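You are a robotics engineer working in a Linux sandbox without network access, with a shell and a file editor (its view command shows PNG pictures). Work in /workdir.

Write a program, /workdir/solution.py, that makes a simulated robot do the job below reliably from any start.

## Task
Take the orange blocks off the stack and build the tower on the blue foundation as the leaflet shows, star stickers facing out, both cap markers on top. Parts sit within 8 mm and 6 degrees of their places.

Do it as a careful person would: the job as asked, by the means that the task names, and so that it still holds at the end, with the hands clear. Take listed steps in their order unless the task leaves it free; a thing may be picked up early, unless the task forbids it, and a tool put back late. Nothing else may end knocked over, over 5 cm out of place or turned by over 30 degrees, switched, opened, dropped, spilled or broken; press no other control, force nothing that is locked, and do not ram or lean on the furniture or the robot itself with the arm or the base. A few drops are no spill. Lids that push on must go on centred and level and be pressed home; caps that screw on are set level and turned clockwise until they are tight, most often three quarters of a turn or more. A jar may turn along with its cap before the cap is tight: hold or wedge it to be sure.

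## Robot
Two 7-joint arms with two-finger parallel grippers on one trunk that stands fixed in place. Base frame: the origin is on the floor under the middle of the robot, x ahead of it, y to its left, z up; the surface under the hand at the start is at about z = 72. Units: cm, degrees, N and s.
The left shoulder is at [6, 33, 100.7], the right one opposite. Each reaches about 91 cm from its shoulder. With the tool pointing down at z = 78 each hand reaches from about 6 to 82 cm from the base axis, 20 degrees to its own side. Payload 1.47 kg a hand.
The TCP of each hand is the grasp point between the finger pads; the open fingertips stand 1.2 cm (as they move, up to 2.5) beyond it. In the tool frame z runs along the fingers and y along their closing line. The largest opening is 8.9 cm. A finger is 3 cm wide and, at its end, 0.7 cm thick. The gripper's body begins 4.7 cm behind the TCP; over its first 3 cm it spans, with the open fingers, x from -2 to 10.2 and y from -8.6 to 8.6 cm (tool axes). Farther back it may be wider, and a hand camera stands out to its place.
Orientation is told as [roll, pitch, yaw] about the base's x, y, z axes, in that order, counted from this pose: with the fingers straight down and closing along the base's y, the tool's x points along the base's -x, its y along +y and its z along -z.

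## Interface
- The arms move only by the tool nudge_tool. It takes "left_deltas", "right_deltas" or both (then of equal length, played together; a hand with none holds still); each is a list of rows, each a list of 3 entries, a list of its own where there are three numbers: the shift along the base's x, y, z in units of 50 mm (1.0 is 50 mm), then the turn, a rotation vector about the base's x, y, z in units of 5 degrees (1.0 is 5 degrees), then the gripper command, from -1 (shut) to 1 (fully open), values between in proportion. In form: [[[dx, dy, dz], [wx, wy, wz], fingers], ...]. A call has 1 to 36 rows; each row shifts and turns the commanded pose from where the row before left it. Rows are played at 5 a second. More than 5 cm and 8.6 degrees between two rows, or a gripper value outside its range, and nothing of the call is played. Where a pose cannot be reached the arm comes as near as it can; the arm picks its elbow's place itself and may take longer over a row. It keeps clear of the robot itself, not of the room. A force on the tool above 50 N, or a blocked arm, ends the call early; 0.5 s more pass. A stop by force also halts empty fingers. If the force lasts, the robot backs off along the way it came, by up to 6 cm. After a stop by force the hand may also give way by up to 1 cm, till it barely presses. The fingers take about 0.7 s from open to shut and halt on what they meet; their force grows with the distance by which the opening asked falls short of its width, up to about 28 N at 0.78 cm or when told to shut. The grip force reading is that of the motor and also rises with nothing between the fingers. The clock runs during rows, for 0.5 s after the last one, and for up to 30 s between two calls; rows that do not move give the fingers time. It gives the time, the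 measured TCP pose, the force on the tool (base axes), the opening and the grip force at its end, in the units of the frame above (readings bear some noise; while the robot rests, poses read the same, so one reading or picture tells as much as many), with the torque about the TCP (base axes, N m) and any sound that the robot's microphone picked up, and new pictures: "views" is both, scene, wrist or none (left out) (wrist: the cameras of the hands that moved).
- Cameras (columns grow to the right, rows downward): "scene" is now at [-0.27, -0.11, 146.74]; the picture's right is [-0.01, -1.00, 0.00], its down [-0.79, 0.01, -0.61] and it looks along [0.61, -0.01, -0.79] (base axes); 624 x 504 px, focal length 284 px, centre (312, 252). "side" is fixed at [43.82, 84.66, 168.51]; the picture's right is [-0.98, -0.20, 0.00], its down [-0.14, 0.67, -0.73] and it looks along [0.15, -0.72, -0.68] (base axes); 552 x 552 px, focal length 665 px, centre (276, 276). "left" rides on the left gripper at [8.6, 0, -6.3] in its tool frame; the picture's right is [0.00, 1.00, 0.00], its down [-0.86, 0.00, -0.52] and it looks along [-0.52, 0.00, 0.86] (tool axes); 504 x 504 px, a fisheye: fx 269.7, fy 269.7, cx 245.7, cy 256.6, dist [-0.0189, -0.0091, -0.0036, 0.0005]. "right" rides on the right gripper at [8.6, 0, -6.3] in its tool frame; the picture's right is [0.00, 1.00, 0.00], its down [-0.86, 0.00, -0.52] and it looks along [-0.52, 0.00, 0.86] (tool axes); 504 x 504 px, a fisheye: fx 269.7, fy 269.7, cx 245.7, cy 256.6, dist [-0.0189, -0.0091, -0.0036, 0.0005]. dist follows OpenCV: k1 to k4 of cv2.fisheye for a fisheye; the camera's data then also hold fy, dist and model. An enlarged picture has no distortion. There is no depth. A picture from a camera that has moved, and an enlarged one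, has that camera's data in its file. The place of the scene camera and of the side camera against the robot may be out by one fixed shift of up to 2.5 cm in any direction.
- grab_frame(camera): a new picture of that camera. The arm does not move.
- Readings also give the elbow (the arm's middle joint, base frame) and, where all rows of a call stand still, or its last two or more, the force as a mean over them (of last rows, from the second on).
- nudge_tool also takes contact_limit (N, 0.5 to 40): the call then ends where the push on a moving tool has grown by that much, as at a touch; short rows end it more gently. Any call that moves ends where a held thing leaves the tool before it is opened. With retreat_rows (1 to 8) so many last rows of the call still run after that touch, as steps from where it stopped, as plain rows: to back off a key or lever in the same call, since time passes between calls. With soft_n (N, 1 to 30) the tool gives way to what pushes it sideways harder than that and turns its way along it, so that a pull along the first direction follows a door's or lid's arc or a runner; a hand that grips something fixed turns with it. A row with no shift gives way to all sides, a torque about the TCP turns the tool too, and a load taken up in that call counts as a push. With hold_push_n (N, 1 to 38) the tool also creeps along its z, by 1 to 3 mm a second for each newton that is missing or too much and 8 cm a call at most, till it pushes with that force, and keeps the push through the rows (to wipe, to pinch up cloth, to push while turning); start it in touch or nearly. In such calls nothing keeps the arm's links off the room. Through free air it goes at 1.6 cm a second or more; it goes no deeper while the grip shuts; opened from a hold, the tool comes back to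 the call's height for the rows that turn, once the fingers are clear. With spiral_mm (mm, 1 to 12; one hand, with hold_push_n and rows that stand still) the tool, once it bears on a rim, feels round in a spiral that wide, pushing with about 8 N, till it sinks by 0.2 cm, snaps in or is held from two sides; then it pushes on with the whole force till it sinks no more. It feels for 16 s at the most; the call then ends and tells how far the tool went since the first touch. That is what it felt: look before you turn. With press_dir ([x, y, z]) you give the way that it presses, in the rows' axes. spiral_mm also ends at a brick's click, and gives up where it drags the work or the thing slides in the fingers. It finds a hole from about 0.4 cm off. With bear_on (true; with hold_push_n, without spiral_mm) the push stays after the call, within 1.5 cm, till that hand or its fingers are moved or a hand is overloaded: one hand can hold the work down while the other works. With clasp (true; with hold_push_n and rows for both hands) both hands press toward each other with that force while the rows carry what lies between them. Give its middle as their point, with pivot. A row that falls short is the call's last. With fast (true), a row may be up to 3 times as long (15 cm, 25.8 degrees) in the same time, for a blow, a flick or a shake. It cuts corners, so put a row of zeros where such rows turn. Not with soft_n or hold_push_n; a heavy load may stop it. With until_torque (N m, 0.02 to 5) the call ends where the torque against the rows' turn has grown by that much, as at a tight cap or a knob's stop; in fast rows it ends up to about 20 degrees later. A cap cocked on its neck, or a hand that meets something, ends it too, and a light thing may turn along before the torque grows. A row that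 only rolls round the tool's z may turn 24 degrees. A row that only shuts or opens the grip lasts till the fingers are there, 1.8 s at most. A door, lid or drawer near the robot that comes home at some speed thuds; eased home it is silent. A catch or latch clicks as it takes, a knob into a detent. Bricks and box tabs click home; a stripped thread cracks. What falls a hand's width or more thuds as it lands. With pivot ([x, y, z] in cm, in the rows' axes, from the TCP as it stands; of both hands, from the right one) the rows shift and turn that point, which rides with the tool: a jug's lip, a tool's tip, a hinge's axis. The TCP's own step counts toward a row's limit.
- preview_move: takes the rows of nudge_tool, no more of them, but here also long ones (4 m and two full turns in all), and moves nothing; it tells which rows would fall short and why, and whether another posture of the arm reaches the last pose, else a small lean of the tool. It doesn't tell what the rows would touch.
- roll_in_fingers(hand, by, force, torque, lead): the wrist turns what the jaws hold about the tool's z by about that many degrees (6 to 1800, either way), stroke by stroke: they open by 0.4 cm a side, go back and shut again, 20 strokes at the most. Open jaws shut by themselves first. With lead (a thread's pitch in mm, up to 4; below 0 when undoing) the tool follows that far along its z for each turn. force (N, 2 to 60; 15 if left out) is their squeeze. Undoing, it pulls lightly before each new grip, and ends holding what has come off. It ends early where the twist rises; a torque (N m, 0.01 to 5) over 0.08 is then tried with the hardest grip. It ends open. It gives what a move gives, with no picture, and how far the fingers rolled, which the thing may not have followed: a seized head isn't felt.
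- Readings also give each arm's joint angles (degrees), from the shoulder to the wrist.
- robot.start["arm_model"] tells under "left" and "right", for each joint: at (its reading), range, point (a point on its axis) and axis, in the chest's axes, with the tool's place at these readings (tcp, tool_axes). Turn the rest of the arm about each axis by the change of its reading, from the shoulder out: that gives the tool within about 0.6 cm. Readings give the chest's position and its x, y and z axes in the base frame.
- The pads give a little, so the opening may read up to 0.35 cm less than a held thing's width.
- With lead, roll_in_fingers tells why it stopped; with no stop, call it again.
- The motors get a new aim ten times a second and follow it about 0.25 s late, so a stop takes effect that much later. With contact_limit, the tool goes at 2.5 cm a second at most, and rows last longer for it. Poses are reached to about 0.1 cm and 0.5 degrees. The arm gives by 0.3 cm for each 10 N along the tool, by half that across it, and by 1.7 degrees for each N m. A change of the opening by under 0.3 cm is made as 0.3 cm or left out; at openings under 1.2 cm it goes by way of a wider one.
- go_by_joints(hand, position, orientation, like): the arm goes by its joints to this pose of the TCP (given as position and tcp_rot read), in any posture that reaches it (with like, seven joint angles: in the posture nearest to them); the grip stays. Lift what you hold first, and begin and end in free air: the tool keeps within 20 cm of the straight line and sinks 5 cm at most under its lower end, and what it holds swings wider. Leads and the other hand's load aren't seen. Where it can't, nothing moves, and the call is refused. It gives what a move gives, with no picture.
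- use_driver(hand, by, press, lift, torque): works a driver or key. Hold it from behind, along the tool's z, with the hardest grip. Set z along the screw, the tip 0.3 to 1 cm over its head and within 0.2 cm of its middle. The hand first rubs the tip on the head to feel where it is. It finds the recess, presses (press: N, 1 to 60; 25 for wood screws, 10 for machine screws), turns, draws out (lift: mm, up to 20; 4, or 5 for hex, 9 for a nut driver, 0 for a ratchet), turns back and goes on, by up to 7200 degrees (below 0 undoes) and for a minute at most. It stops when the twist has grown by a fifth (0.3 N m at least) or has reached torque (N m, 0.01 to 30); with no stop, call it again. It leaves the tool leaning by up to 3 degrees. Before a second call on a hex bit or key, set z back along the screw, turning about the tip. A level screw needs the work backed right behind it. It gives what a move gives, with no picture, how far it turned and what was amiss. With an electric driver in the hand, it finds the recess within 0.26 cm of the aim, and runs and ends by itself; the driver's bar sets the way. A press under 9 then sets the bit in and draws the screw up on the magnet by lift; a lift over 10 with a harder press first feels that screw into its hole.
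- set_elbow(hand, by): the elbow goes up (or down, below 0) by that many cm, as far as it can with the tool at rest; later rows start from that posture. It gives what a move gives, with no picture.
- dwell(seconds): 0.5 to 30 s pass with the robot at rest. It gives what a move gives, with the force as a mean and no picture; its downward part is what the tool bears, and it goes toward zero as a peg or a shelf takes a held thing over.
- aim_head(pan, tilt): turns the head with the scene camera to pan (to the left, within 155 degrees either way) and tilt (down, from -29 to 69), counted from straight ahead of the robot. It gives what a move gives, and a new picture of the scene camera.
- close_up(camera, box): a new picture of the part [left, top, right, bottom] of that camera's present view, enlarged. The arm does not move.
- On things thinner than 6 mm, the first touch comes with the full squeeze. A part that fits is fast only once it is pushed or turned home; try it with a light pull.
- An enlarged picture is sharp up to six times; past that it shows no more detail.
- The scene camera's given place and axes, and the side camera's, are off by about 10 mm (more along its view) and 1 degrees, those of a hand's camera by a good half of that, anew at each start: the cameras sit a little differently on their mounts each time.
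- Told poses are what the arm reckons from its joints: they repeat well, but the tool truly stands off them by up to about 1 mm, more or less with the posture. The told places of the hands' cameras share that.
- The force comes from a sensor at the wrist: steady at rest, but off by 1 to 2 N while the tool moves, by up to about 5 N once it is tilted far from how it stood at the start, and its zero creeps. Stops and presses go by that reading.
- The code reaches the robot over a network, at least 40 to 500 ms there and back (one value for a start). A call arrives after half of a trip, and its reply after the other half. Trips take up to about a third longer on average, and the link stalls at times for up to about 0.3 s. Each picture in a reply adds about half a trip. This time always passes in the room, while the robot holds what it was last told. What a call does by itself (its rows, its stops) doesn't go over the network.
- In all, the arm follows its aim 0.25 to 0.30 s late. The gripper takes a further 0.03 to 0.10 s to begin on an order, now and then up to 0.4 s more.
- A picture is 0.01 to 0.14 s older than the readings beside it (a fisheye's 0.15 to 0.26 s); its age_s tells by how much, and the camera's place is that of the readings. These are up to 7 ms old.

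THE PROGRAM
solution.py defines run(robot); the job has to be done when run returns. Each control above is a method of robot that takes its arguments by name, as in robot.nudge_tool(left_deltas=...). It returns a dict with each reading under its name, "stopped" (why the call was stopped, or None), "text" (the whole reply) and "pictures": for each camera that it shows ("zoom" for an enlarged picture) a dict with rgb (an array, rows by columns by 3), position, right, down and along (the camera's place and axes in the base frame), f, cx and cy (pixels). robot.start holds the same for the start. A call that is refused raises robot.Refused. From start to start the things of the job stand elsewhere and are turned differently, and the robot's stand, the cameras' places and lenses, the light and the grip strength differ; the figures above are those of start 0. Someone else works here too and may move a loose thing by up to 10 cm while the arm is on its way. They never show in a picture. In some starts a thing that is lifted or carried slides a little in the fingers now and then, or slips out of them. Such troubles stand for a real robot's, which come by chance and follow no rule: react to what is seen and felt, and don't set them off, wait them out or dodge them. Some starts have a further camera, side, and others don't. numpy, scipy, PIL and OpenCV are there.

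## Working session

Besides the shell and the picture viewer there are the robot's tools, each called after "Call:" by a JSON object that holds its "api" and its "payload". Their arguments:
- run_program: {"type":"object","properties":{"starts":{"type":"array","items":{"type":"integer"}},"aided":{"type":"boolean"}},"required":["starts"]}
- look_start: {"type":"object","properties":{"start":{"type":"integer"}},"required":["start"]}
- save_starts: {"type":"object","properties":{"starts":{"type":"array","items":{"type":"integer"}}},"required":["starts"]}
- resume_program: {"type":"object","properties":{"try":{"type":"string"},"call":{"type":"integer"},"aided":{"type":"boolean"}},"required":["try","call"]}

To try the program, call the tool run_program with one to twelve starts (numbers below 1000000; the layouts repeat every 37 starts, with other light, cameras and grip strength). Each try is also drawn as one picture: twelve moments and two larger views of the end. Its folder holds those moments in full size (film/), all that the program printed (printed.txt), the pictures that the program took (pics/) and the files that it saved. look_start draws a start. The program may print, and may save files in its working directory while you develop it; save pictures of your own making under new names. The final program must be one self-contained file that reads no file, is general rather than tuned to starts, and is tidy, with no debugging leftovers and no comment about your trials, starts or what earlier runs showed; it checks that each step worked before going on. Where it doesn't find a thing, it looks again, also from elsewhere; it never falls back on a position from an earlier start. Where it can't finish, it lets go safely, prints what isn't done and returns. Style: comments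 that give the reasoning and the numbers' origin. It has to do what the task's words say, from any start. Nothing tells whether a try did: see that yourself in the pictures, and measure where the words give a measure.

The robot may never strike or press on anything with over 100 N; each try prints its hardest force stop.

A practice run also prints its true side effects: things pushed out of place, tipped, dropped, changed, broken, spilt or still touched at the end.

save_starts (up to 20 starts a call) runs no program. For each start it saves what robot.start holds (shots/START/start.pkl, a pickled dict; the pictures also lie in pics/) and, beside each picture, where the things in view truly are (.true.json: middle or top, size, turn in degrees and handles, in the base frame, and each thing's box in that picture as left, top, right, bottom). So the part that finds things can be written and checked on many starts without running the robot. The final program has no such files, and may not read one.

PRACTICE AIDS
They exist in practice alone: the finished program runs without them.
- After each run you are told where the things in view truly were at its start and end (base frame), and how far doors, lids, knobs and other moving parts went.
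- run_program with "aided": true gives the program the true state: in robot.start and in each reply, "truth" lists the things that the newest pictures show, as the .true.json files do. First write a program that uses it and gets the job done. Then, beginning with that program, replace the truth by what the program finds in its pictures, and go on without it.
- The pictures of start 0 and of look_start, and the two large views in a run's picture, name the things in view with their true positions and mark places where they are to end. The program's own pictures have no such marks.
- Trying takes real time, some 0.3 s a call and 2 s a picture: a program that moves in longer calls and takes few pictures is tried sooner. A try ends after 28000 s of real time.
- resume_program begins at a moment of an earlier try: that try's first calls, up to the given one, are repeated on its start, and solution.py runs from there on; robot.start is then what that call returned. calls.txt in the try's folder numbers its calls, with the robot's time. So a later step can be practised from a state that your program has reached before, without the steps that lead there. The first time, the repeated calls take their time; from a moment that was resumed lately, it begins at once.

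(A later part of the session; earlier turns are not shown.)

```bash
cd /workdir && cat src/40_plan.py
```

```text
# ---------------------------------------------------------------- the leaflet, and how to get a part to its place

class Slot:
    """A place in the tower, in the foundation's frame."""

    def __init__(self, name, kind, x, y, layer, yaw=0, starred=False):
        self.name, self.kind, self.starred = name, kind, starred
        self.T = upright(x * PITCH, y * PITCH, PLATE + layer * LAYER, yaw)
        self.period = 360 if starred else 180 if kind == 'block' else 90      # turns that leave the part the same
        self.part = None

    def holds(self, part):
        """Whether a part sits here, to within the task's 8 mm and 6 degrees."""
        if (part.kind, part.starred) != (self.kind, self.starred) or not part.plate or part.plate.kind != 'foundation':
            return False
        miss = inverse(part.plate.T @ self.T) @ part.T
        return np.linalg.norm(miss[:3, 3]) < 0.8 and abs(wrap(yaw_of(miss), self.period)) < 6


def tower_steps():
    """The leaflet's steps 2 to 6, with x to the right and y to the back. Half a turn leaves the tower the same."""
    return [[Slot(f'step 2, block {n + 1}', 'block', x, 0, 0, 90) for n, x in enumerate((-1.5, -0.5, 0.5, 1.5))],
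            [Slot(f'step 3, block {n + 1}', 'block', x, 0.5, 1) for n, x in enumerate((-1, 1))],
            [Slot(f'step 4, block {n + 1}', 'block', x, -0.5, 1) for n, x in enumerate((-1, 1))],
            [Slot('step 5, back starred block', 'block', 0, 0.5, 2, 180, True),
             Slot('step 5, front starred block', 'block', 0, -0.5, 2, 0, True)],
            [Slot('step 6, back cap', 'cap', -0.5, 0.5, 3), Slot('step 6, front cap', 'cap', 0.5, -0.5, 3)]]


UNSEAT = STUD_HEIGHT + 1.2       # a lift that takes a part off its studs, or the fingers off a part
HOVER = STUD_HEIGHT + 1.7        # where a carried part waits over its place, with room for a slide in the fingers
SWING = 10.0                     # a lift that lets a block, taken lying on its side, swing down under the fingers
FALLEN = 40.0                    # tilted by more than this, a part is first set up again
MARGINS = (1.6, 1.1, 0.6)        # room round a carried part: as planned, and what may be given up on the way
EMPTY_ROOM = (1.0, 3.0)          # room round an empty hand, and how much higher it goes where it can reach
MOST_TRIES = 8                   # a part that so many carries in a row have not set right is left alone
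RELAY_COST = 10.0                # a set-down on the way weighs about as much as a very steep lean
# A way to hold a part: the tool's pose in the part's frame, the shift in it that takes the fingers off,
# and how far the hand goes straight up or down with the part.
GRIP = np.dtype([('T', float, (4, 4)), ('off', float, 3), ('lift', float), ('lean', float),
                 ('width', float), ('opening', float)])


def grips_on(places, depth, leans, width, opening, back=0, swings=False):
    """Grips from both sides at some places: poses whose z points out of the part, and x along the closing line.

    The hand may lean about that line. A stud tapers, so a leaning pad bears on it with its lowest corner alone,
    and that corner goes to the place. In a hole the corner goes this deep, and the 3 cm wide finger is centred.
    Each grip comes twice: as the part is taken, and as it is set down, by when it may have swung into line.
    The fingers leave an upright part straight up, and a fallen one by going this far back along themselves.
    """
    def grip(place, lean, lift):
        R, angle = turn([lean, 0, 0]) @ turn([0, 0, -90]) @ DOWN, np.radians(abs(lean) + 1e-6)
        aside = np.sign(lean) * (depth * np.tan(angle) - min(depth / np.tan(angle), 3 * np.cos(angle))) / 2
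        T = place @ pose(R, (0, aside, -depth) - R @ (-1.5 * np.sign(lean), 0, fingertip(width)))
        return T, -back * T[:3, 2] if back else UNSEAT * place[:3, 2], SWING if back else lift, lean, width, opening

    return np.array([[grip(place, lean, UNSEAT), grip(place, 0 if swings else lean, HOVER)] for lean in leans
                     for place in [place @ upright(0, 0, 0, side) for place in places for side in (0, 180)]], GRIP)


# The jaws close along a block's length, so that its weight does not turn it between the pads.
STUDS = [upright(x, 0, LAYER + 0.35) for x in (-PITCH / 2, PITCH / 2)]
WALLS = [upright(0, 0, 0, yaw) @ upright((BODY['cap'][0] - CAP_WALL) / 2, 0, BODY['cap'][2])
         for yaw in (0, 90, 180, 270)]
# The openings leave over 1 cm on each side of a stud or wall, several times what a close view may be off.
GRIPS = {'block': grips_on(STUDS, 0, (-20, -10, 0, 12, 20, 30, 40, 50, 60), STUD_WIDTH, 7.4),
         'cap': grips_on(WALLS, 2.9, (-20, -10, 0, 10, 20, 30, 40), CAP_WALL, 3.4)}
# A fallen part is taken by whatever faces up or aside: a block on its end across its upper stud, and one that
# lies upside down by the wall between its sockets. A cap just fits between the open jaws, from any side.
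ACROSS = grips_on([stud @ upright(0, 0, 0, 90) for stud in STUDS], 0, (-60, -50, 50, 60), STUD_WIDTH, 7.4, 5, True)
UNDERSIDE = [pose(turn([180, 0, 0]))]
AROUND = [upright(0, 0, BODY['cap'][2] / 2, yaw) @ pose(turn([roll, 0, 0]))
          for yaw in (0, 90) for roll in range(0, 360, 20)]
FALLEN_GRIPS = {
    'block': np.vstack([grips_on(STUDS, 0, (-60, -50, -40, -20, 0, 20, 40, 50, 60), STUD_WIDTH, 7.4, 5, True),
                        ACROSS[abs(ACROSS['T'][:, 0, 0, 3]) > PITCH / 2],
                        grips_on(UNDERSIDE, 2.0, (-50, -40, -20, 0, 20, 40, 50), PITCH - SOCKET, 7.4, 5)]),
    'cap': np.vstack([grips_on(WALLS, 2.3, (-55, -40, -25, 0, 25, 40, 55), CAP_WALL, 3.4, 5),
                      grips_on(AROUND, -1.0, (0,), BODY['cap'][0], OPEN, 8)])}


def stand_off(T, grip):
    """The tool's pose just clear of a part that lies at T."""
    return T @ shifted(grip['T'], grip['off'])


class Spot:
    """Where a part is to be set down: on a plate's studs (pose in the plate's frame) or on the table."""

    def __init__(self, plate, T, slot=None, tip=0.0, roll=0.0):
        self.plate, self.local, self.slot = plate, T, slot
        self.tip = tip               # beyond the arm's reach a block comes in tipped up by this, its near edge first
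        self.roll = roll             # a part that is laid on its side is let go this far short, and falls the rest

    def seated(self):
        return self.local if self.plate is None else self.plate.T @ self.local

    def released(self):
        """The pose in which the part is let go. Tipping draws the sockets' far rims in, which is made up for."""
        edge = upright(-np.sign(self.tip) * BODY['block'][0] / 2, 0, 0)
        return self.seated() @ edge @ pose(turn([self.roll, -self.tip, 0]), (self.tip / 55, 0, 0)) @ inverse(edge)

    def receive(self, part):
        """Notes that the part now sits here. Returns the slot that this fills, if any."""
        part.T, part.plate, part.handled = self.seated(), self.plate, True
        if self.slot:
            self.slot.part = part
        return self.slot


class Carry:
    """One hand takes one part, in one grip, to one spot."""

    def __init__(self, hand, part, grips, spot):
        self.hand, self.part, self.spot = hand, part, spot
        self.grip, self.hold = grips
        self.rough = self.grip['lift'] == SWING      # then it is not known just how the part hangs, or how it will lie
        self.posture = None          # the joint angles to begin with, at the perch over the part


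class Planner:
    def __init__(self, world, reach):
        self.world, self.reach = world, reach
        self.steps = tower_steps()
        self.slots = [slot for step in self.steps for slot in step]
        # Each part's carries since it was last set down exactly; another grip or the other hand is then preferred.
        self.tried = collections.defaultdict(list)

    def recount(self):
        for slot in self.slots:
            slot.part = next((part for part in self.world.parts if slot.holds(part)), None)

    def open_step(self):
        return next((step for step in self.steps if not all(slot.part for slot in step)), None)

    def loose(self, kind):
        """The parts of a kind that are not yet in the tower."""
        built = [slot.part for slot in self.slots]
        return [part for part in self.world.parts if part.kind == kind and part not in built]

    # ---- one carry

    def sidestep(self, part, T):
        """A small shift away from the parts that stand right beside this pose, to go up or down clear of them."""
        away = np.zeros(2)
        size = np.array(BODY[part.kind][:2]) / 2
        for other in self.world.parts if tilt_of(T) < 30 else ():
            if other is not part and other.kind in GRIPS and abs(other.T[2, 3] - T[2, 3]) < LAYER / 2:
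                relative = inverse(T) @ other.T
                gap = abs(relative[:2, 3]) - size - abs(relative[:2, :2]) @ BODY[other.kind][:2] / 2
                if gap.max() < 1.5 and gap.min() < -2:
                    away[gap.argmax()] -= np.sign(relative[gap.argmax(), 3])
        return np.r_[T[:2, :2] @ np.sign(away) * 1.6, 0]

    def strain(self, hand, part, grips, T, obstacles):
        """For each grip, how near the arm is to full stretch with the part at pose T; infinite where it won't do."""
        reach, tools, off = self.reach[hand], T @ grips['T'], stand_off(T, grips)
        over = shifted(tools, np.outer(grips['lift'], (0, 0, 1)))
        spare = np.min([reach.spare(poses) for poses in (tools, off, over, shifted(over, self.sidestep(part, T)))], 0)
        good = (spare >= 0) & (tools[:, 2, 2] < -0.3)
        for poses, opening in itertools.product((tools, off) if tilt_of(T) > 5 else (tools,), set(grips['opening'])):
            some = good & (grips['opening'] == opening)
            if some.any():
                good[some] = (reach.clear(poses[some], body_points(opening), obstacles, 0.8) &
                              reach.clear(poses[some], finger_points(opening), obstacles, 0.1))
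        return np.where(good, np.maximum(3 - spare, 0), np.inf)

    def errand(self, carry, held, spot):
        """For a part held at this pose in the tool frame: the hover beside the spot, the load's hull, the obstacles."""
        part, hold = carry.part, carry.hold
        hover = shifted(spot.released() @ inverse(held), self.sidestep(part, spot.seated()) + (0, 0, hold['lift']))
        hull = [apply(T, part.skin()) for T in ([held, inverse(carry.grip['T'])] if carry.rough else [held])]
        return hover, np.vstack([hand_points(hold['width']), *hull]), self.world.obstacles(part)

    def options(self, part, T, spots):
        """Carries of the part from pose T to any of the spots, as (cost, carry), the cheapest first."""
        grips = (GRIPS if tilt_of(T) < FALLEN else FALLEN_GRIPS)[part.kind]
        obstacles, found = self.world.obstacles(part), []
        # A block that comes in tipped leans over its near end, so nothing may stand there.
        ends = grid([-BODY['block'][0] / 2, BODY['block'][0] / 2], [0], [LAYER])
        spots = [spot for spot in spots if not spot.plate or (obstacles.leave_room(part, spot.seated()) and (
            not spot.tip or obstacles.lift_needed(apply(spot.released(), ends), 0.05) < 0))]
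        # A lean toward the camera's side brings it near to things, and a steep one leaves the pads little hold.
        lean = grips['lean'][:, 0]
        awkward = np.where(lean < 0, 2 - lean / 5, (lean > 0) * 1.5 + lean / 12 + (lean > 50) * 6)
        for hand in HANDS if len(self.tried[part]) < MOST_TRIES else ():
            taking = awkward + self.strain(hand, part, grips[:, 0], T, obstacles)
            taking += sum(1 + 1 * (grips['width'][:, 0] == carry.grip['width']) + 3 * (grips[:, 0] == carry.grip)
                          for carry in self.tried[part] if carry.hand == hand)
            usable, taking = grips[np.isfinite(taking)], taking[np.isfinite(taking)]
            for spot in spots if len(usable) else ():
                goal = spot.released()
                rolls = self.reach[hand].wrist(np.array([T, goal]) @ usable['T'])[1] % 360
                cost = taking + self.strain(hand, part, usable[:, 1], goal, obstacles)
                cost += 1.5 * abs(spot.tip) + 10 * bool(spot.tip)         # a level set-down is much the surer
                cost += abs(rolls[:, 1] - rolls[:, 0]) / 60 + np.linalg.norm(goal[:2, 3] - T[:2, 3]) / 25
                found += [(cost[k], Carry(hand, part, usable[k], spot)) for k in np.flatnonzero(np.isfinite(cost))]
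        return sorted(found, key=lambda option: option[0])

    def works(self, carry, T):
        """Whether the arm gets through the whole carry, from its perch before to its perch after, in some posture."""
        reach, grip, hold, goal = self.reach[carry.hand], carry.grip, carry.hold, carry.spot.released()
        hover, hull, obstacles = self.errand(carry, inverse(hold['T']), carry.spot)
        grasp, release = T @ grip['T'], goal @ hold['T']
        lifted = shifted(grasp, self.sidestep(carry.part, T) + (0, 0, grip['lift']))
        hand, everything = hand_points(grip['opening']), self.world.obstacles()
        ways = [next(reach.routes(reach.perch(P, everything), off, hand, obstacles, *EMPTY_ROOM), None)
                for P, off in ((grasp, stand_off(T, grip)), (raised(release, 9), stand_off(goal, hold)))]
        if ways[0] is None or ways[1] is None:
            return False
        for path in itertools.islice(reach.routes(lifted, hover, hull, obstacles, MARGINS[0], 1.5), 0, 12, 4):
            chain = np.vstack([along(ways[0]), [grasp], along(path), [release], along(ways[1][::-1])])
            carry.posture, room = reach.joints.posture(chain, obstacles)
            if room > 0.3:
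                return True
        return False

    def best(self, part, T, spots):
        """The cheapest carry that also has a free path, with its cost. Past the first few, only some are tried."""
        options = self.options(part, T, spots)
        options = options[:8] + options[8::len(options) // 12 + 1]
        return next(((cost, carry) for cost, carry in options if self.works(carry, T)), (np.inf, None))

    # ---- places to set a part down

    def goals(self, slot, tips=(0,)):
        return [Spot(self.world.foundation, slot.T @ upright(0, 0, 0, yaw), slot, tip)
                for yaw in range(0, 360, slot.period) for tip in tips]

    def resting_spots(self, part):
        """Free studs where a part can wait, other than a place that the leaflet keeps for a part to come."""
        kept = [self.world.foundation.T @ slot.T for slot in self.slots]
        return [Spot(plate, T) for plate, T in self.world.seats(part)
                if min(difference(plate.T @ T, other)[0] for other in kept + [part.T]) > 1]

    def flat_spots(self, part, roll=0, yaws=range(0, 360, 45)):
        """Free places on the table. A part that is rolled about its length may also lie on the stack's studs.

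        The table stands square to the robot, so it surely fills the rectangle round the plates and the middles of
        the other things on it. A part's middle is kept 3 cm inside that, and its sides 2 cm from other things.
        """
        world, (middle, half) = self.world, (box[0] for box in part.boxes())
        feet = np.vstack([apply(other.T, other.skin()) if other in (world.stack, world.foundation) else other.T[:3, 3]
                          for other in world.parts if other.plate is None and not other.astray()])
        places = np.array([upright(x, y, 0, yaw) for x, y, yaw in
                           grid(*map(np.arange, feet.min(0)[:2] + 3, feet.max(0)[:2] - 3, (4, 4)), yaws)])
        poses = places @ pose(turn([roll, 0, 0])) @ upright(*-middle)
        points = apply(poses, part.skin())
        highest = world.obstacles(part).lift_needed(points * (1, 1, 0), 2.0) - 2.0
        bearers = Obstacles(world.group(world.stack) if roll else [], TABLE, world.walls)
        quarters = grid([-1, 1], [-1, 1], [0])[:, None] * grid([0.3, 0.55, 0.8], [0.6, 0.85], [0]) * half
        ground = bearers.lift_needed(apply(places[:, None], quarters), 0.0).min(1)       # each quarter must be borne
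        return [Spot(None, raised(T, height - points[..., 2].min()), roll=25 * np.sign(roll))
                for T, height in zip(poses[ground > highest - 0.3], ground[ground > highest - 0.3])]

    def refuges(self, carry, origin):
        """Spots where a hand could get rid of its load: where it came from, or else the nearest."""
        part = carry.part
        spots = sorted(self.resting_spots(part) + self.flat_spots(part),
                       key=lambda spot: np.dot(difference(spot.seated(), part.T), (1, 0.2)))
        return (spot for spot in origin + spots if self.within_reach(carry, spot))

    def within_reach(self, carry, spot):
        obstacles = self.world.obstacles(carry.part)
        return np.isfinite(self.strain(carry.hand, carry.part, np.array([carry.hold]), spot.released(), obstacles)[0])

    # ---- the order of the work

    def plan(self, parts, slot):
        """The first carry on the cheapest way of getting any of the parts into the slot, with that way's cost."""
        for tips in ((0,), (4, -4, 8, -8, 12, -12, 16, -16, 20, -20))[:2 if slot.kind == 'block' else 1]:
            spots = self.goals(slot, tips)
            cost, carry = min((self.best(part, part.T, spots) for part in parts), key=lambda option: option[0])
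            relays = []
            for part in parts if cost > RELAY_COST + 5 + 1.5 * tips[0] else ():
                for rest in self.resting_spots(part):
                    second = self.options(part, rest.seated(), spots)
                    first = self.options(part, part.T, [rest]) if second else []
                    if first:
                        relays.append((first[0][0] + second[0][0] + RELAY_COST, part, rest))
            for estimate, part, rest in sorted(relays, key=lambda relay: relay[0])[:10]:
                if estimate < cost:
                    first, second = self.best(part, part.T, [rest]), self.best(part, rest.seated(), spots)
                    if first[0] + second[0] + RELAY_COST < cost:
                        cost, carry = first[0] + second[0] + RELAY_COST, first[1]
            if carry:
                break
        return cost, carry

    def fill(self, slot):
        """The plan for a slot. Parts that were moved before go first, then the stack from the top."""
        rank = {part: 99 if part.plate is not self.world.stack or part.handled else round(part.T[2, 3] / LAYER)
                for part in self.loose(slot.kind)
                if part.starred == slot.starred and not part.astray() and not self.world.covered(part)}
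        for level in sorted(set(rank.values()), reverse=True):
            cost, carry = self.plan([part for part in rank if rank[part] == level], slot)
            if carry:
                return cost, carry
        return np.inf, None

    @contextlib.contextmanager
    def in_thought(self):
        """Whatever is done to the world and the slots in here is undone again."""
        parts = list(self.world.parts)
        saved = [(thing, dict(vars(thing))) for thing in parts + self.slots]
        try:
            yield
        finally:
            self.world.parts = parts
            for thing, state in saved:
                vars(thing).update(state)

    def rehearse(self, order):
        """What it would cost to fill these slots in this order; infinite if no way is found."""
        total = 0.0
        with self.in_thought():
            for slot in order:
                for _ in range(3):
                    cost, carry = self.fill(slot)
                    if carry is None or carry.spot.receive(carry.part):
                        break
                    total += RELAY_COST + 5
                total += cost
        return total

    def arrange(self, step):
        """Orders a step's slots: from its far end, which the near parts may bar, unless the other way is easier."""
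        first, last = (np.linalg.norm((self.world.foundation.T @ step[end].T)[:2, 3]) for end in (0, -1))
        if first < last:
            step.reverse()
        if self.rehearse(step[::-1]) < self.rehearse(step):
            step.reverse()

    def rescue(self):
        """A carry that brings a cap out from where the finished tower would hide it, if there is such a cap."""
        goals = [goal for slot in self.slots if slot.kind == 'cap' and not slot.part for goal in self.goals(slot)]
        for cap in [cap for cap in self.loose('cap') if not cap.astray()]:
            spots = []
            with self.in_thought():
                self.world.parts += [Part('block', self.world.foundation.T @ slot.T) for slot in self.slots
                                     if slot.kind == 'block' and not slot.part]
                if self.best(cap, cap.T, goals)[1] is None:
                    spots = [(self.best(cap, spot.seated(), goals)[0], spot) for spot in self.flat_spots(cap, yaws=[0])]
            for cost, spot in sorted(spots, key=lambda option: option[0]):
                turned = [Spot(None, spot.local @ upright(0, 0, 0, yaw)) for yaw in (0, 90, 180, 270)]
                carry = self.best(cap, cap.T, turned)[1] if np.isfinite(cost) else None
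                if carry:
                    return carry
        return None

    def tidy(self, part, slot):
        """A carry for a part that lies astray or in the tower's way: into the slot if it belongs there, else aside.

        A fallen part that can't be set up at once is first laid on its side, where a hand can then get at its top.
        """
        fits = (part.kind, part.starred) == (slot.kind, slot.starred) and tilt_of(part.T) < FALLEN
        carry = self.plan([part], slot)[1] if fits else None
        studs = [spot for spot in self.resting_spots(part) if spot.plate is self.world.stack]
        carry = carry or self.best(part, part.T, studs + self.flat_spots(part))[1]
        if carry or tilt_of(part.T) < FALLEN:
            return carry
        grips, obstacles = FALLEN_GRIPS[part.kind][:, 0], self.world.obstacles(part)
        from_top = grips[grips['T'][:, 2, 2] < 0]
        return self.best(part, part.T, [
            spot for spot in self.flat_spots(part, 90) + self.flat_spots(part, -90)
            if any((self.strain(hand, part, from_top, spot.seated(), obstacles) == 0).sum() > 2 for hand in HANDS)])[1]

    def next_carry(self):
        """What to do next, in the leaflet's order; None if the tower stands or no way is found."""
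        step = self.open_step()
        if step is None:
            return None
        if not any(slot.part for slot in step):
            self.arrange(step)
        slot = next(slot for slot in step if not slot.part)
        strays = [part for kind in GRIPS for part in self.loose(kind)
                  if (part.astray() or part.plate is self.world.foundation) and not self.world.covered(part)]
        for part in sorted(strays, key=lambda part: -part.middle()[2]):
            carry = self.tidy(part, slot)
            if carry:
                return carry
        return (slot.kind == 'block' and self.rescue()) or self.fill(slot)[1]
```

```bash
cd /workdir && sed -n 955,1420p solution.py
```

```text
def adjust(pairs, parts, freedoms, reaches):
    """Uses the freedoms to lay the fitted parts' edges on those in the views, looking less far round each time."""
    first = {thing: thing.T for freedom in freedoms for thing in freedom.things}
    for reach in reaches:
        found = [(view, part, measure(view, part, parts, reach)) for view, part in pairs]
        for _ in range(3):
            effects = {thing: np.hstack([freedom.effect(thing) if thing in freedom.things else np.zeros((6, 6))
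                                         for freedom in freedoms]) for thing in {*itertools.chain(*pairs)}}
            matrix, pull = np.eye(6 * len(freedoms)), -np.concatenate([freedom.amount for freedom in freedoms])
            for view, part, marks in found:
                miss, points, normals = misses(view, part, marks)
                # Neighbouring finds err together, so each counts as if it were good to a pixel and a millimetre only.
                noise = marks['pixel_size'] + 0.1
                weight = (marks['trust'] / noise) ** 2 / (1 + (miss / (marks['pixel_size'] + reach / 5)) ** 2) ** 2
                slopes, effect = np.c_[normals, np.cross(points, normals)], effects[part] - effects[view]
                matrix += effect.T @ (slopes.T * weight @ slopes) @ effect
                pull -= effect.T @ (slopes.T @ (weight * miss))
            for freedom, change in zip(freedoms, np.linalg.solve(matrix, pull).reshape(-1, 6)):
                freedom.amount += change
            for thing, T in first.items():
                for freedom in freedoms:
                    if thing in freedom.things:
                        frame = T if freedom.frame is None else freedom.frame
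                        T = frame @ freedom.motion() @ inverse(frame) @ T
                thing.T = T
    return found


def agreement(found, parts):
    """The share of these parts' edges that were found where they now lie, and how much edge was looked for."""
    got = hoped = 0.0
    for view, part, marks in found:
        if part in parts:
            got += marks['trust'] @ (abs(misses(view, part, marks)[0]) < 0.12 + marks['pixel_size'])
            hoped += marks['hoped'].sum()
    return got / (hoped + 1e-9), hoped


# ---------------------------------------------------------------- finding a thing that may be anywhere

# The leaflet's coloured pictures: colour, middle (to the left and up the page) and half size.
PRINT = ((BLUE, 15.1, 19.3, 2.8, 0.8), (ORANGE, 4.9, 20.2, 3.2, 1.0), (ORANGE, -5.8, 21.1, 2.8, 0.9),
         (ORANGE, -15.3, 20.6, 3.0, 1.0), (ORANGE, 14.9, 8.6, 1.2, 0.9), (ORANGE, -5.4, 5.8, 3.0, 1.6),
         (ORANGE, -15.5, 6.5, 3.5, 1.5))
PATCH = np.dtype([('point', np.float32, 3), ('area', np.float32, 3), ('colour', int)])    # area: along the normal


def surface(parts, spacing):
    """Small coloured patches all over the outside of some parts, in the frame of the first."""
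    if parts[0].kind == 'leaflet':
        page = upright(-LEAFLET[0] / 2, 0, 0) @ pose(turn([0, LEAFLET_LEAN, 0]))
        return np.array([(apply(page, [(0, y + u * wide, up + v * high)])[0], -page[:3, 0] * wide * high / 2, colour)
                         for colour, y, up, wide, high in PRINT
                         for u, v in grid([-0.9, -0.3, 0.3, 0.9], [-0.7, 0.7])], PATCH)
    rows, frames = [], [inverse(parts[0].T) @ part.T for part in parts]
    for part, T in zip(parts, frames):
        for (number, (middle, half)), axis, sign in itertools.product(enumerate(zip(*part.boxes())), range(3), (-1, 1)):
            if number or part.kind in GRIPS or (axis, sign) == (2, 1):       # a plate's sides are black
                normal = sign * np.eye(3)[axis]
                counts = np.where(normal, 1, np.ceil(2 * half / spacing)).astype(int)
                points = middle + half * (normal + grid(*[(np.arange(n) + 0.5) * 2 / n - 1 for n in counts]))
                sticker = part.starred & (points[:, 1] < STICKER_WRAP - BODY['block'][1] / 2) & (normal[2] >= 0) & \
                    (abs(points[:, 0]) < BODY['block'][0] / 2 - STICKER_END)
                area = T[:3, :3] @ normal * np.prod(np.delete(2 * half / counts, axis))
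                colours = np.where(sticker, DARK, COLOUR[part.kind])
                rows += [(point, area, colour) for point, colour in zip(apply(T, points), colours)]
    patches = np.array(rows, PATCH)
    outside = patches['point'] + 0.5 * patches['area'] / np.linalg.norm(patches['area'], axis=1, keepdims=True)
    for part, T in zip(parts, frames):
        middles, halves = part.boxes()
        free = ~(abs(apply(inverse(T), outside)[:, None] - middles) < halves + 0.2).all(2).any(1)
        patches, outside = patches[free], outside[free]
    return patches


class Evidence:
    """What some views show beyond the parts that are already accounted for."""
    # Classes that tell neither for nor against a colour: deep shade, highlights, and the red plate's glow.
    SILENT = {ORANGE: (RED, PALE), BLUE: (DARK, ORANGE), PURPLE: (DARK, RED), RED: (ORANGE, PALE), DARK: (OTHER, RED)}

    def __init__(self, views, parts, hit=1.0, miss=1.0, blur=9, rim=1):
        self.views, self.parts, self.depths, self.gains = views, parts, [], []
        for view in views:
            depth, known = view.render(parts)
            leaflet = np.isfinite(depth) & (known == COLOUR['leaflet'])      # its print has all the colours
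            gain = np.zeros((*depth.shape, BLIND), np.float32)
            for colour, silent in self.SILENT.items():
                explained = cv2.dilate(np.uint8((known == colour) | leaflet), np.ones((3, 3))) > 0
                wrong = cv2.erode(np.uint8(~np.isin(view.classes, (colour, *silent))), np.ones((rim, rim)))
                gain[..., colour] = hit * ((view.classes == colour) & ~explained) - miss * wrong
            self.depths.append(np.where(view.classes == BLIND, 0, depth))
            self.gains.append(cv2.blur(gain, (blur, blur)))

    def weigh(self, patches, poses):
        """For a shape at each pose: the pixels that it would explain less those against it, and all that it fills."""
        gain, filled = np.zeros((2, len(poses)))
        for view, depth, gains in zip(self.views, self.depths, self.gains):
            for some in np.array_split(np.arange(len(poses)), len(poses) * len(patches) // 100000 + 1):
                seen = np.float32(inverse(view.T) @ poses[some])
                points = apply(seen, patches['point'])
                facing = -np.einsum('hnk,hnk->hn', points, patches['area'] @ seen[:, :3, :3].swapaxes(1, 2))
                which, patch = np.nonzero(facing > 0)
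                points = points[which, patch]
                distance = np.sqrt(np.einsum('nk,nk->n', points, points))
                rows, columns = view.camera.index(view.camera.pixels(points))
                # A very near patch fills many pixels but is judged by one, so it counts as if it were 35 cm away.
                area = facing[which, patch] / distance * view.camera.focal.prod() / np.maximum(distance, 35) ** 2
                area *= distance < depth[rows, columns] + 0.5
                gain[some] += np.bincount(which, area * gains[rows, columns, patches['colour'][patch]], len(some))
                filled[some] += np.bincount(which, area, len(some))
        return gain, filled

    def overlap(self, part, poses):
        """How deep the part's body would lie in the table or in other parts at each of the poses, on average."""
        middle, half = (box[0] for box in part.boxes())
        points = np.float32(apply(poses, middle + half * grid(*[np.linspace(-0.95, 0.95, n) for n in (6, 4, 4)])))
        depth = np.maximum(TABLE - points[..., 2], 0)
        for other in self.parts:
            middle, half = (np.float32(box[0]) for box in other.boxes())
            near = np.linalg.norm(poses[:, :3, 3] - other.T[:3, 3], axis=1) < 45
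            inside = half - abs(apply(np.float32(inverse(other.T)), points[near]) - middle)
            depth[near] = np.maximum(depth[near], inside.min(2))
        return depth.mean(1)

    def merit(self, group, spacing):
        """A function that rates poses for a group of parts."""
        patches = surface(group, spacing)

        def rate(poses):
            gain, filled = self.weigh(patches, poses)
            return gain - filled * self.overlap(group[0], poses)
        return rate


def scattered(poses, centre, spread, random):
    """The poses, each shifted and turned about its own centre by about these cm and degrees in the room's axes."""
    noise = random.normal(size=(len(poses), 6)) * spread
    out = np.array(poses)
    middle = apply(out, [centre])[:, 0]
    out[:, :3, :3] = turn(noise[:, 3:]) @ out[:, :3, :3]
    out[:, :3, 3] = middle + noise[:, :3] - out[:, :3, :3] @ centre
    return out


def evolve(merit, seeds, centre, spread, random):
    """The best pose near the seeds: the best few are varied again and again, each time a little less."""
    poses, merits = seeds, merit(seeds)
    for scale in np.geomspace(1, 0.06, 12):
        best = np.argsort(-merits)[:30]
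        new = scattered(np.repeat(poses[best], 10, 0), centre, scale * np.array(spread), random)
        poses, merits = np.concatenate([poses[best], new]), np.r_[merits[best], merit(new)]
    return poses[merits.argmax()]


# ---------------------------------------------------------------- keeping track of the things

# How far off a pose may be before a fit, in cm and degrees along and about the thing's axes.
FLAT = (1, 1, 0, 0, 0, 2)                        # a thing that stands on the table ...
STILL = (0.15, 0.15, 0, 0, 0, 0.4)               # ... and has not moved since it was last measured
LOOSE = (0.6, 0.6, 0.6, 4, 4, 4)                 # a part that lies anyhow
PLAY = (0.15, 0.15, 0, 0, 0, 0.5)                # a part on studs
GRIPPED = (0.2, 0.05, 0.1, 0.3, 0.3, 0.3)        # a part between the pads, in the tool's axes ...
SLID = (0, 0, 0.8, 0, 0, 0)                      # ... and as it slides down under its weight
MOUNT = (0.7, 0.7, 0.7, 0.5, 0.5, 0.5)           # a camera on its mount, as the task gives it
WIDE, NARROW = (2.0, 1.2, 0.7, 0.5), (1.5, 0.9, 0.55, 0.4)     # how far edges are looked for, round by round
SEARCHED = ((20, -90), (105, 90))                # x and y of all that the arms could reach, and some more


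def full_stack():
    """The stack as it comes: six blocks, the starred ones at its side, and four more on top."""
    plate = Part('stack', np.eye(4))
    return [plate] + [Part('block', upright(x * PITCH, y * PITCH, PLATE + layer * LAYER), y < 0, plate)
                      for layer in (0, 1) for x in (-1, 1) for y in (-1, 0, 1)[layer:]]


class Eyes:
    """Keeps the world in step with what the hand cameras show."""

    def __init__(self, robot, world, arms):
        self.robot, self.world, self.arms = robot, world, arms
        self.cameras, self.calibrated = {}, False
        self.random = np.random.default_rng(0)

    def look(self, arm):
        picture = self.robot.grab_frame(camera=arm.hand)['pictures'][arm.hand]
        if arm.hand not in self.cameras:
            self.cameras[arm.hand] = Camera(picture)
        return View(picture, self.cameras[arm.hand], arm, self.arms[other_hand(arm.hand)])

    def loads(self):
        return {arm.load: arm.T for arm in self.arms.values()}

    def anywhere(self, count, turns=180):
        """Random upright poses all over the table."""
        poses = np.tile(np.eye(4), (count, 1, 1))
        poses[:, :3, :3] = turn(np.outer(self.random.uniform(-turns, turns, count), (0, 0, 1)))
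        poses[:, :2, 3], poses[:, 2, 3] = self.random.uniform(*SEARCHED, (count, 2)), TABLE
        return poses

    def locate(self, views, group, seeds, miss=1.0):
        """The upright pose near the seeds that suits a group's colours best, and the share of it that shows there."""
        evidence = Evidence(views, [part for part in self.world.parts if part not in group], miss=miss)
        spacing = 3 if group[0].kind == 'cap' else 5.2
        T = evolve(evidence.merit(group, spacing), seeds, np.zeros(3), (3, 3, 0, 0, 0, 12), self.random)
        gain, filled = evidence.weigh(surface(group, spacing), T[None])
        return T, gain[0] / (filled[0] + 300)

    def fit(self, views, bases, reaches, spread, extra=()):
        """Fits the edges of some things and of all that stands on them. Returns the edges found."""
        parts, freedoms = [], [*extra] + [Freedom([view], [view.slack] * 6) for view in views]
        tools = self.loads()
        for base in bases:
            group = self.world.group(base)
            parts += group
            if base in tools:
                freedoms += [Freedom(group, GRIPPED, tools[base]), Freedom(group, SLID, np.eye(4))]
            else:
                freedoms += [Freedom(group, LOOSE if base.astray() else spread, base.T)]
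                freedoms += [Freedom([part], PLAY) for part in group[1:]]
        return adjust(list(itertools.product(views, parts)), self.world.parts, freedoms, reaches)

    def doubts(self, views, parts):
        """For each part, the pixels where the views show another colour than its own, and all its pixels."""
        evidence = Evidence(views, self.world.parts, hit=0.0, blur=1, rim=5)       # colours mix where they meet
        gain, filled = np.hstack([evidence.weigh(surface([part], 1.5), part.T[None]) for part in parts])
        return -gain, filled + 100

    def unseen(self, views, found, parts):
        """The parts whose edges or colours are not where they should be. Highlights upset a single view more."""
        return [part for part, against, filled in zip(parts, *self.doubts(views, parts))
                for share, hoped in [agreement(found, [part])]
                if (share < 0.3 and hoped > 15) or against > filled * (0.1 if len(views) > 2 else 0.25)]

    def rate(self, views, found, base):
        """How well a fit of a thing explains the views.

        An edge that is found counts for it and one that is missed against it, also on the other parts, which
        the thing may hide. A hundred pixels of colour weigh as much as 1 cm of edge.
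        """
        world, group = self.world, self.world.group(base)
        others = [part for part in world.parts if part not in group]
        rest = [(view, part, measure(view, part, world.parts, NARROW[-1]))
                for view in views for part in others if part.kind != 'leaflet']
        share, hoped = agreement(found + rest, world.parts)
        colour = Evidence(views, others).weigh(surface(group, 1.5), base.T[None])[0][0]
        unlikely = 0 if base in self.loads() else world.unlikely(base)
        return (share - 0.4) * hoped + colour / 100 - 10 * len(views) * unlikely

    def choose(self, views, base, poses, rate=None):
        """Fits a thing from each of these poses and keeps the best fit. The first pose, where it was, is favoured."""
        things, rate = self.world.parts + views, rate or self.rate
        before, trials = [thing.T for thing in things], []
        for T in poses:
            self.world.move(base, T)
            found = self.fit(views, [base], NARROW, FLAT if trials else STILL)
            after = [thing.T for thing in things]
            for view, old in zip(views, before[-len(views):]):
                view.T = old
            if not trials or not near(base.T, poses[0], 1.0, 3):
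                merit = rate(views, found, base) if len(poses) > 1 else 0
                trials.append((merit + 2 * len(views) * (not trials), found, after))
            for thing, old in zip(things, before):
                thing.T = old
        _, found, after = max(trials, key=lambda trial: trial[0])
        for thing, new in zip(things, after):
            thing.T = new
        return found

    def follow(self, views, base):
        """Fits a thing where it was, or where someone has pushed it to, which is at most 10 cm away."""
        seeds = scattered([base.T] * 1500, np.zeros(3), (6, 6, 0, 0, 0, 15), self.random)
        T = self.locate(views, self.world.group(base), seeds)[0]
        if base.kind == 'cap':       # a quarter turn leaves it the same
            T = upright(*T[:3, 3], yaw_of(base.T) + wrap(yaw_of(T) - yaw_of(base.T), 90))
        elsewhere = near(base.T, T, 13, 360) and not near(base.T, T, 1, 4)
        return self.choose(views, base, [base.T, T] if elsewhere else [base.T])

    def shows(self, views, found, base):
        """Whether a plate and what stands on it show where they are held to be. Much of them may be hidden."""
        group = self.world.group(base)
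        against, filled = self.doubts(views, group)
        return agreement(found, group)[0] > 0.3 and against.sum() < 0.15 * filled.sum()

    def confirm(self, views, part):
        """Measures a part's or a plate's pose from near by. Returns whether it shows."""
        base = part.plate or part
        seats = {other: inverse(base.T) @ other.T for other in self.world.group(base)[1:] if other is not part}
        found = self.follow(views, base)
        shows = base.kind in GRIPS or self.shows(views, found, base)
        shows = shows and not (part.kind in GRIPS and self.unseen(views, found, [part]))
        for other, seat in seats.items():            # the others are seen too poorly from here to be corrected
            other.T = base.T @ seat
        return shows

    def check_grip(self, views, arm):
        """Measures how the load sits in the fingers, where it may have slid down. Returns whether it shows there."""
        part = arm.load
        found = self.choose(views, part, [part.T, raised(part.T, -1.5)])
        shows = not self.unseen(views, found, [part])
        arm.held = inverse(arm.T) @ part.T if shows else arm.held
        return shows

    def discover(self, views):
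        """Finds the kit, and by it how the cameras sit on their mounts. Returns the things that do not show."""
        world, missing = self.world, []
        world.parts = []
        for group in [full_stack()] + [[Part(kind, np.eye(4))] for kind in ('foundation', 'cap', 'cap')]:
            T, share = self.locate(views, group, self.anywhere(4000 if group[0].kind == 'cap' else 1500))
            world.parts += group
            world.move(group[0], T)
            missing += group[:1] if share < 0.25 else []
        bases = world.bases()
        world.stack, world.foundation = bases[:2]
        if missing:
            return missing
        if world.foundation.T[1, 0] > 0:             # its x is to run to the robot's right, as in the leaflet
            world.move(world.foundation, world.foundation.T @ upright(0, 0, 0, 180))
        mounts = {camera: Freedom([view for view in views if view.camera is camera], MOUNT)
                  for camera in self.cameras.values()}
        self.fit(views, bases, WIDE, FLAT, mounts.values())
        for camera, freedom in mounts.items():
            camera.mount = freedom.motion()
        self.calibrated = True
        # The leaflet faces the robot. Its print is small and blurred, so a miss on it counts for little.
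        leaflet = Part('leaflet', np.eye(4))
        leaflet.T = self.locate(views, [leaflet], self.anywhere(30000, 40), 0.2)[0]
        world.parts.append(leaflet)
        return self.review(views)

    def turn_right(self, views, part):
        """Of the ways in which a part could fill the same place, keeps that whose studs and holes show best."""
        def rate(views, found, part):
            return len(views) * (200 * agreement(found, [part])[0] - 10 * self.world.unlikely(part))

        turns = list(turn(np.outer((0, 90, 180, 270), (1, 0, 0))))
        if part.kind == 'cap':
            turns += [turn([0, 90, 0]), turn([0, -90, 0])]
        elif part.starred:
            turns += [R @ turn([0, 0, 180]) for R in turns]
        centre = part.boxes()[0][0]
        return self.choose(views, part, [part.T @ pose(R, centre - R @ centre) for R in turns], rate)

    def find(self, views, part):
        """Searches for a block or cap that may lie anyhow, ever farther from where it was. Returns whether it shows."""
        world, centre = self.world, part.boxes()[0][0]
        merit = Evidence(views, [other for other in world.parts if other is not part]).merit([part], 2.3)
        seats = np.array([plate.T @ T for plate, T in world.seats(part)])
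        last, guesses = part.T, list(seats[np.argsort(-merit(seats))[:4]])
        for spread in (8, 15, 25, 45):
            seeds = scattered([last] * 4000, centre, (spread, spread, 0, 90, 90, 90), self.random)
            heights = self.random.uniform(TABLE + 4, max(last[2, 3], TABLE) + 15, 4000)
            seeds[:, 2, 3] += heights - apply(seeds, [centre])[:, 0, 2]
            guesses.append(evolve(merit, seeds, centre, (3, 3, 3, 20, 20, 20), self.random))
            found, guesses = self.choose(views, part, [part.T] + guesses), []
            if not world.seat_of(part):
                found = self.turn_right(views, part)
            if agreement(found, [part])[0] > 0.65 and not self.unseen(views, found, [part]):
                return True
        return not self.unseen(views, found, [part]) and world.unlikely(part) < 0.7

    def recover(self, views, lost):
        """Puts parts back into the world where the views show them. Returns those that do not show."""
        world, missing = self.world, []
        world.parts = [part for part in world.parts if part not in lost]
        for part in sorted(lost, key=lambda part: (part.kind, not part.starred)):
            last = part.T
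            part.plate, part.T = None, raised(last, 0.2)
            world.parts.append(part)
            if self.find(views, part):
                world.settle(part)
            else:
                part.T = last
                missing.append(world.parts.pop())
        return missing

    def review(self, views, doubtful=()):
        """Checks every thing against views of the whole table. Returns those that do not show anywhere."""
        world = self.world
        lost = [part for part in doubtful if part.kind in GRIPS]
        world.parts = [part for part in world.parts if part not in lost]
        for base in world.bases():
            self.follow(views, base)
        # A dropped part is looked for first, as it may hide others; what it has knocked over comes after.
        missing = self.recover(views, lost)
        found = self.fit(views, world.bases(), NARROW[2:], STILL)
        for plate in (world.stack, world.foundation):
            if not self.shows(views, found, plate):
                missing.append(plate)
            elif world.unmoved(plate):               # the blocks hide most of it, so it is measured no better now
                plate.T = world.surveyed[plate]
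            else:
                world.surveyed[plate] = plate.T
        return missing + self.recover(views, self.unseen(
            views, found, [part for part in world.parts if part.kind in GRIPS and not world.covered(part)]))


# ---------------------------------------------------------------- the leaflet, and how to get a part to its place

class Slot:
    """A place in the tower, in the foundation's frame."""

    def __init__(self, name, kind, x, y, layer, yaw=0, starred=False):
        self.name, self.kind, self.starred = name, kind, starred
        self.T = upright(x * PITCH, y * PITCH, PLATE + layer * LAYER, yaw)
        self.period = 360 if starred else 180 if kind == 'block' else 90      # turns that leave the part the same
        self.part = None

    def holds(self, part):
        """Whether a part sits here, to within the task's 8 mm and 6 degrees."""
        if (part.kind, part.starred) != (self.kind, self.starred) or not part.plate or part.plate.kind != 'foundation':
            return False
        miss = inverse(part.plate.T @ self.T) @ part.T
        return np.linalg.norm(miss[:3, 3]) < 0.8 and abs(wrap(yaw_of(miss), self.period)) < 6


def tower_steps():
    """The leaflet's steps 2 to 6, with x to the right and y to the back. Half a turn leaves the tower the same."""
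    return [[Slot(f'step 2, block {n + 1}', 'block', x, 0, 0, 90) for n, x in enumerate((-1.5, -0.5, 0.5, 1.5))],
            [Slot(f'step 3, block {n + 1}', 'block', x, 0.5, 1) for n, x in enumerate((-1, 1))],
            [Slot(f'step 4, block {n + 1}', 'block', x, -0.5, 1) for n, x in enumerate((-1, 1))],
            [Slot('step 5, back starred block', 'block', 0, 0.5, 2, 180, True),
             Slot('step 5, front starred block', 'block', 0, -0.5, 2, 0, True)],
            [Slot('step 6, back cap', 'cap', -0.5, 0.5, 3), Slot('step 6, front cap', 'cap', 0.5, -0.5, 3)]]


UNSEAT = STUD_HEIGHT + 1.2       # a lift that takes a part off its studs, or the fingers off a part
HOVER = STUD_HEIGHT + 1.7        # where a carried part waits over its place, with room for a slide in the fingers
SWING = 10.0                     # a lift that lets a block, taken lying on its side, swing down under the fingers
FALLEN = 40.0                    # tilted by more than this, a part is first set up again
MARGINS = (1.6, 1.1, 0.6)        # room round a carried part: as planned, and what may be given up on the way
EMPTY_ROOM = (1.0, 3.0)          # room round an empty hand, and how much higher it goes where it can reach
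MOST_TRIES = 8                   # a part that so many carries in a row have not set right is left alone
RELAY_COST = 10.0                # a set-down on the way weighs about as much as a very steep lean
# A way to hold a part: the tool's pose in the part's frame, the shift in it that takes the fingers off,
# and how far the hand goes straight up or down with the part.
GRIP = np.dtype([('T', float, (4, 4)), ('off', float, 3), ('lift', float), ('lean', float),
                 ('width', float), ('opening', float)])


def grips_on(places, depth, leans, width, opening, back=0, swings=False):
    """Grips from both sides at some places: poses whose z points out of the part, and x along the closing line.

    The hand may lean about that line. A stud tapers, so a leaning pad bears on it with its lowest corner alone,
    and that corner goes to the place. In a hole the corner goes this deep, and the 3 cm wide finger is centred.
    Each grip comes twice: as the part is taken, and as it is set down, by when it may have swung into line.
    The fingers leave an upright part straight up, and a fallen one by going this far back along themselves.
    """
    def grip(place, lean, lift):
        R, angle = turn([lean, 0, 0]) @ turn([0, 0, -90]) @ DOWN, np.radians(abs(lean) + 1e-6)
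        aside = np.sign(lean) * (depth * np.tan(angle) - min(depth / np.tan(angle), 3 * np.cos(angle))) / 2
        T = place @ pose(R, (0, aside, -depth) - R @ (-1.5 * np.sign(lean), 0, fingertip(width)))
        return T, -back * T[:3, 2] if back else UNSEAT * place[:3, 2], SWING if back else lift, lean, width, opening

    return np.array([[grip(place, lean, UNSEAT), grip(place, 0 if swings else lean, HOVER)] for lean in leans
                     for place in [place @ upright(0, 0, 0, side) for place in places for side in (0, 180)]], GRIP)


# The jaws close along a block's length, so that its weight does not turn it between the pads.
STUDS = [upright(x, 0, LAYER + 0.35) for x in (-PITCH / 2, PITCH / 2)]
WALLS = [upright(0, 0, 0, yaw) @ upright((BODY['cap'][0] - CAP_WALL) / 2, 0, BODY['cap'][2])
         for yaw in (0, 90, 180, 270)]
# The openings leave over 1 cm on each side of a stud or wall, several times what a close view may be off.
GRIPS = {'block': grips_on(STUDS, 0, (-20, -10, 0, 12, 20, 30, 40, 50, 60), STUD_WIDTH, 7.4),
         'cap': grips_on(WALLS, 2.9, (-20, -10, 0, 10, 20, 30, 40), CAP_WALL, 3.4)}
```

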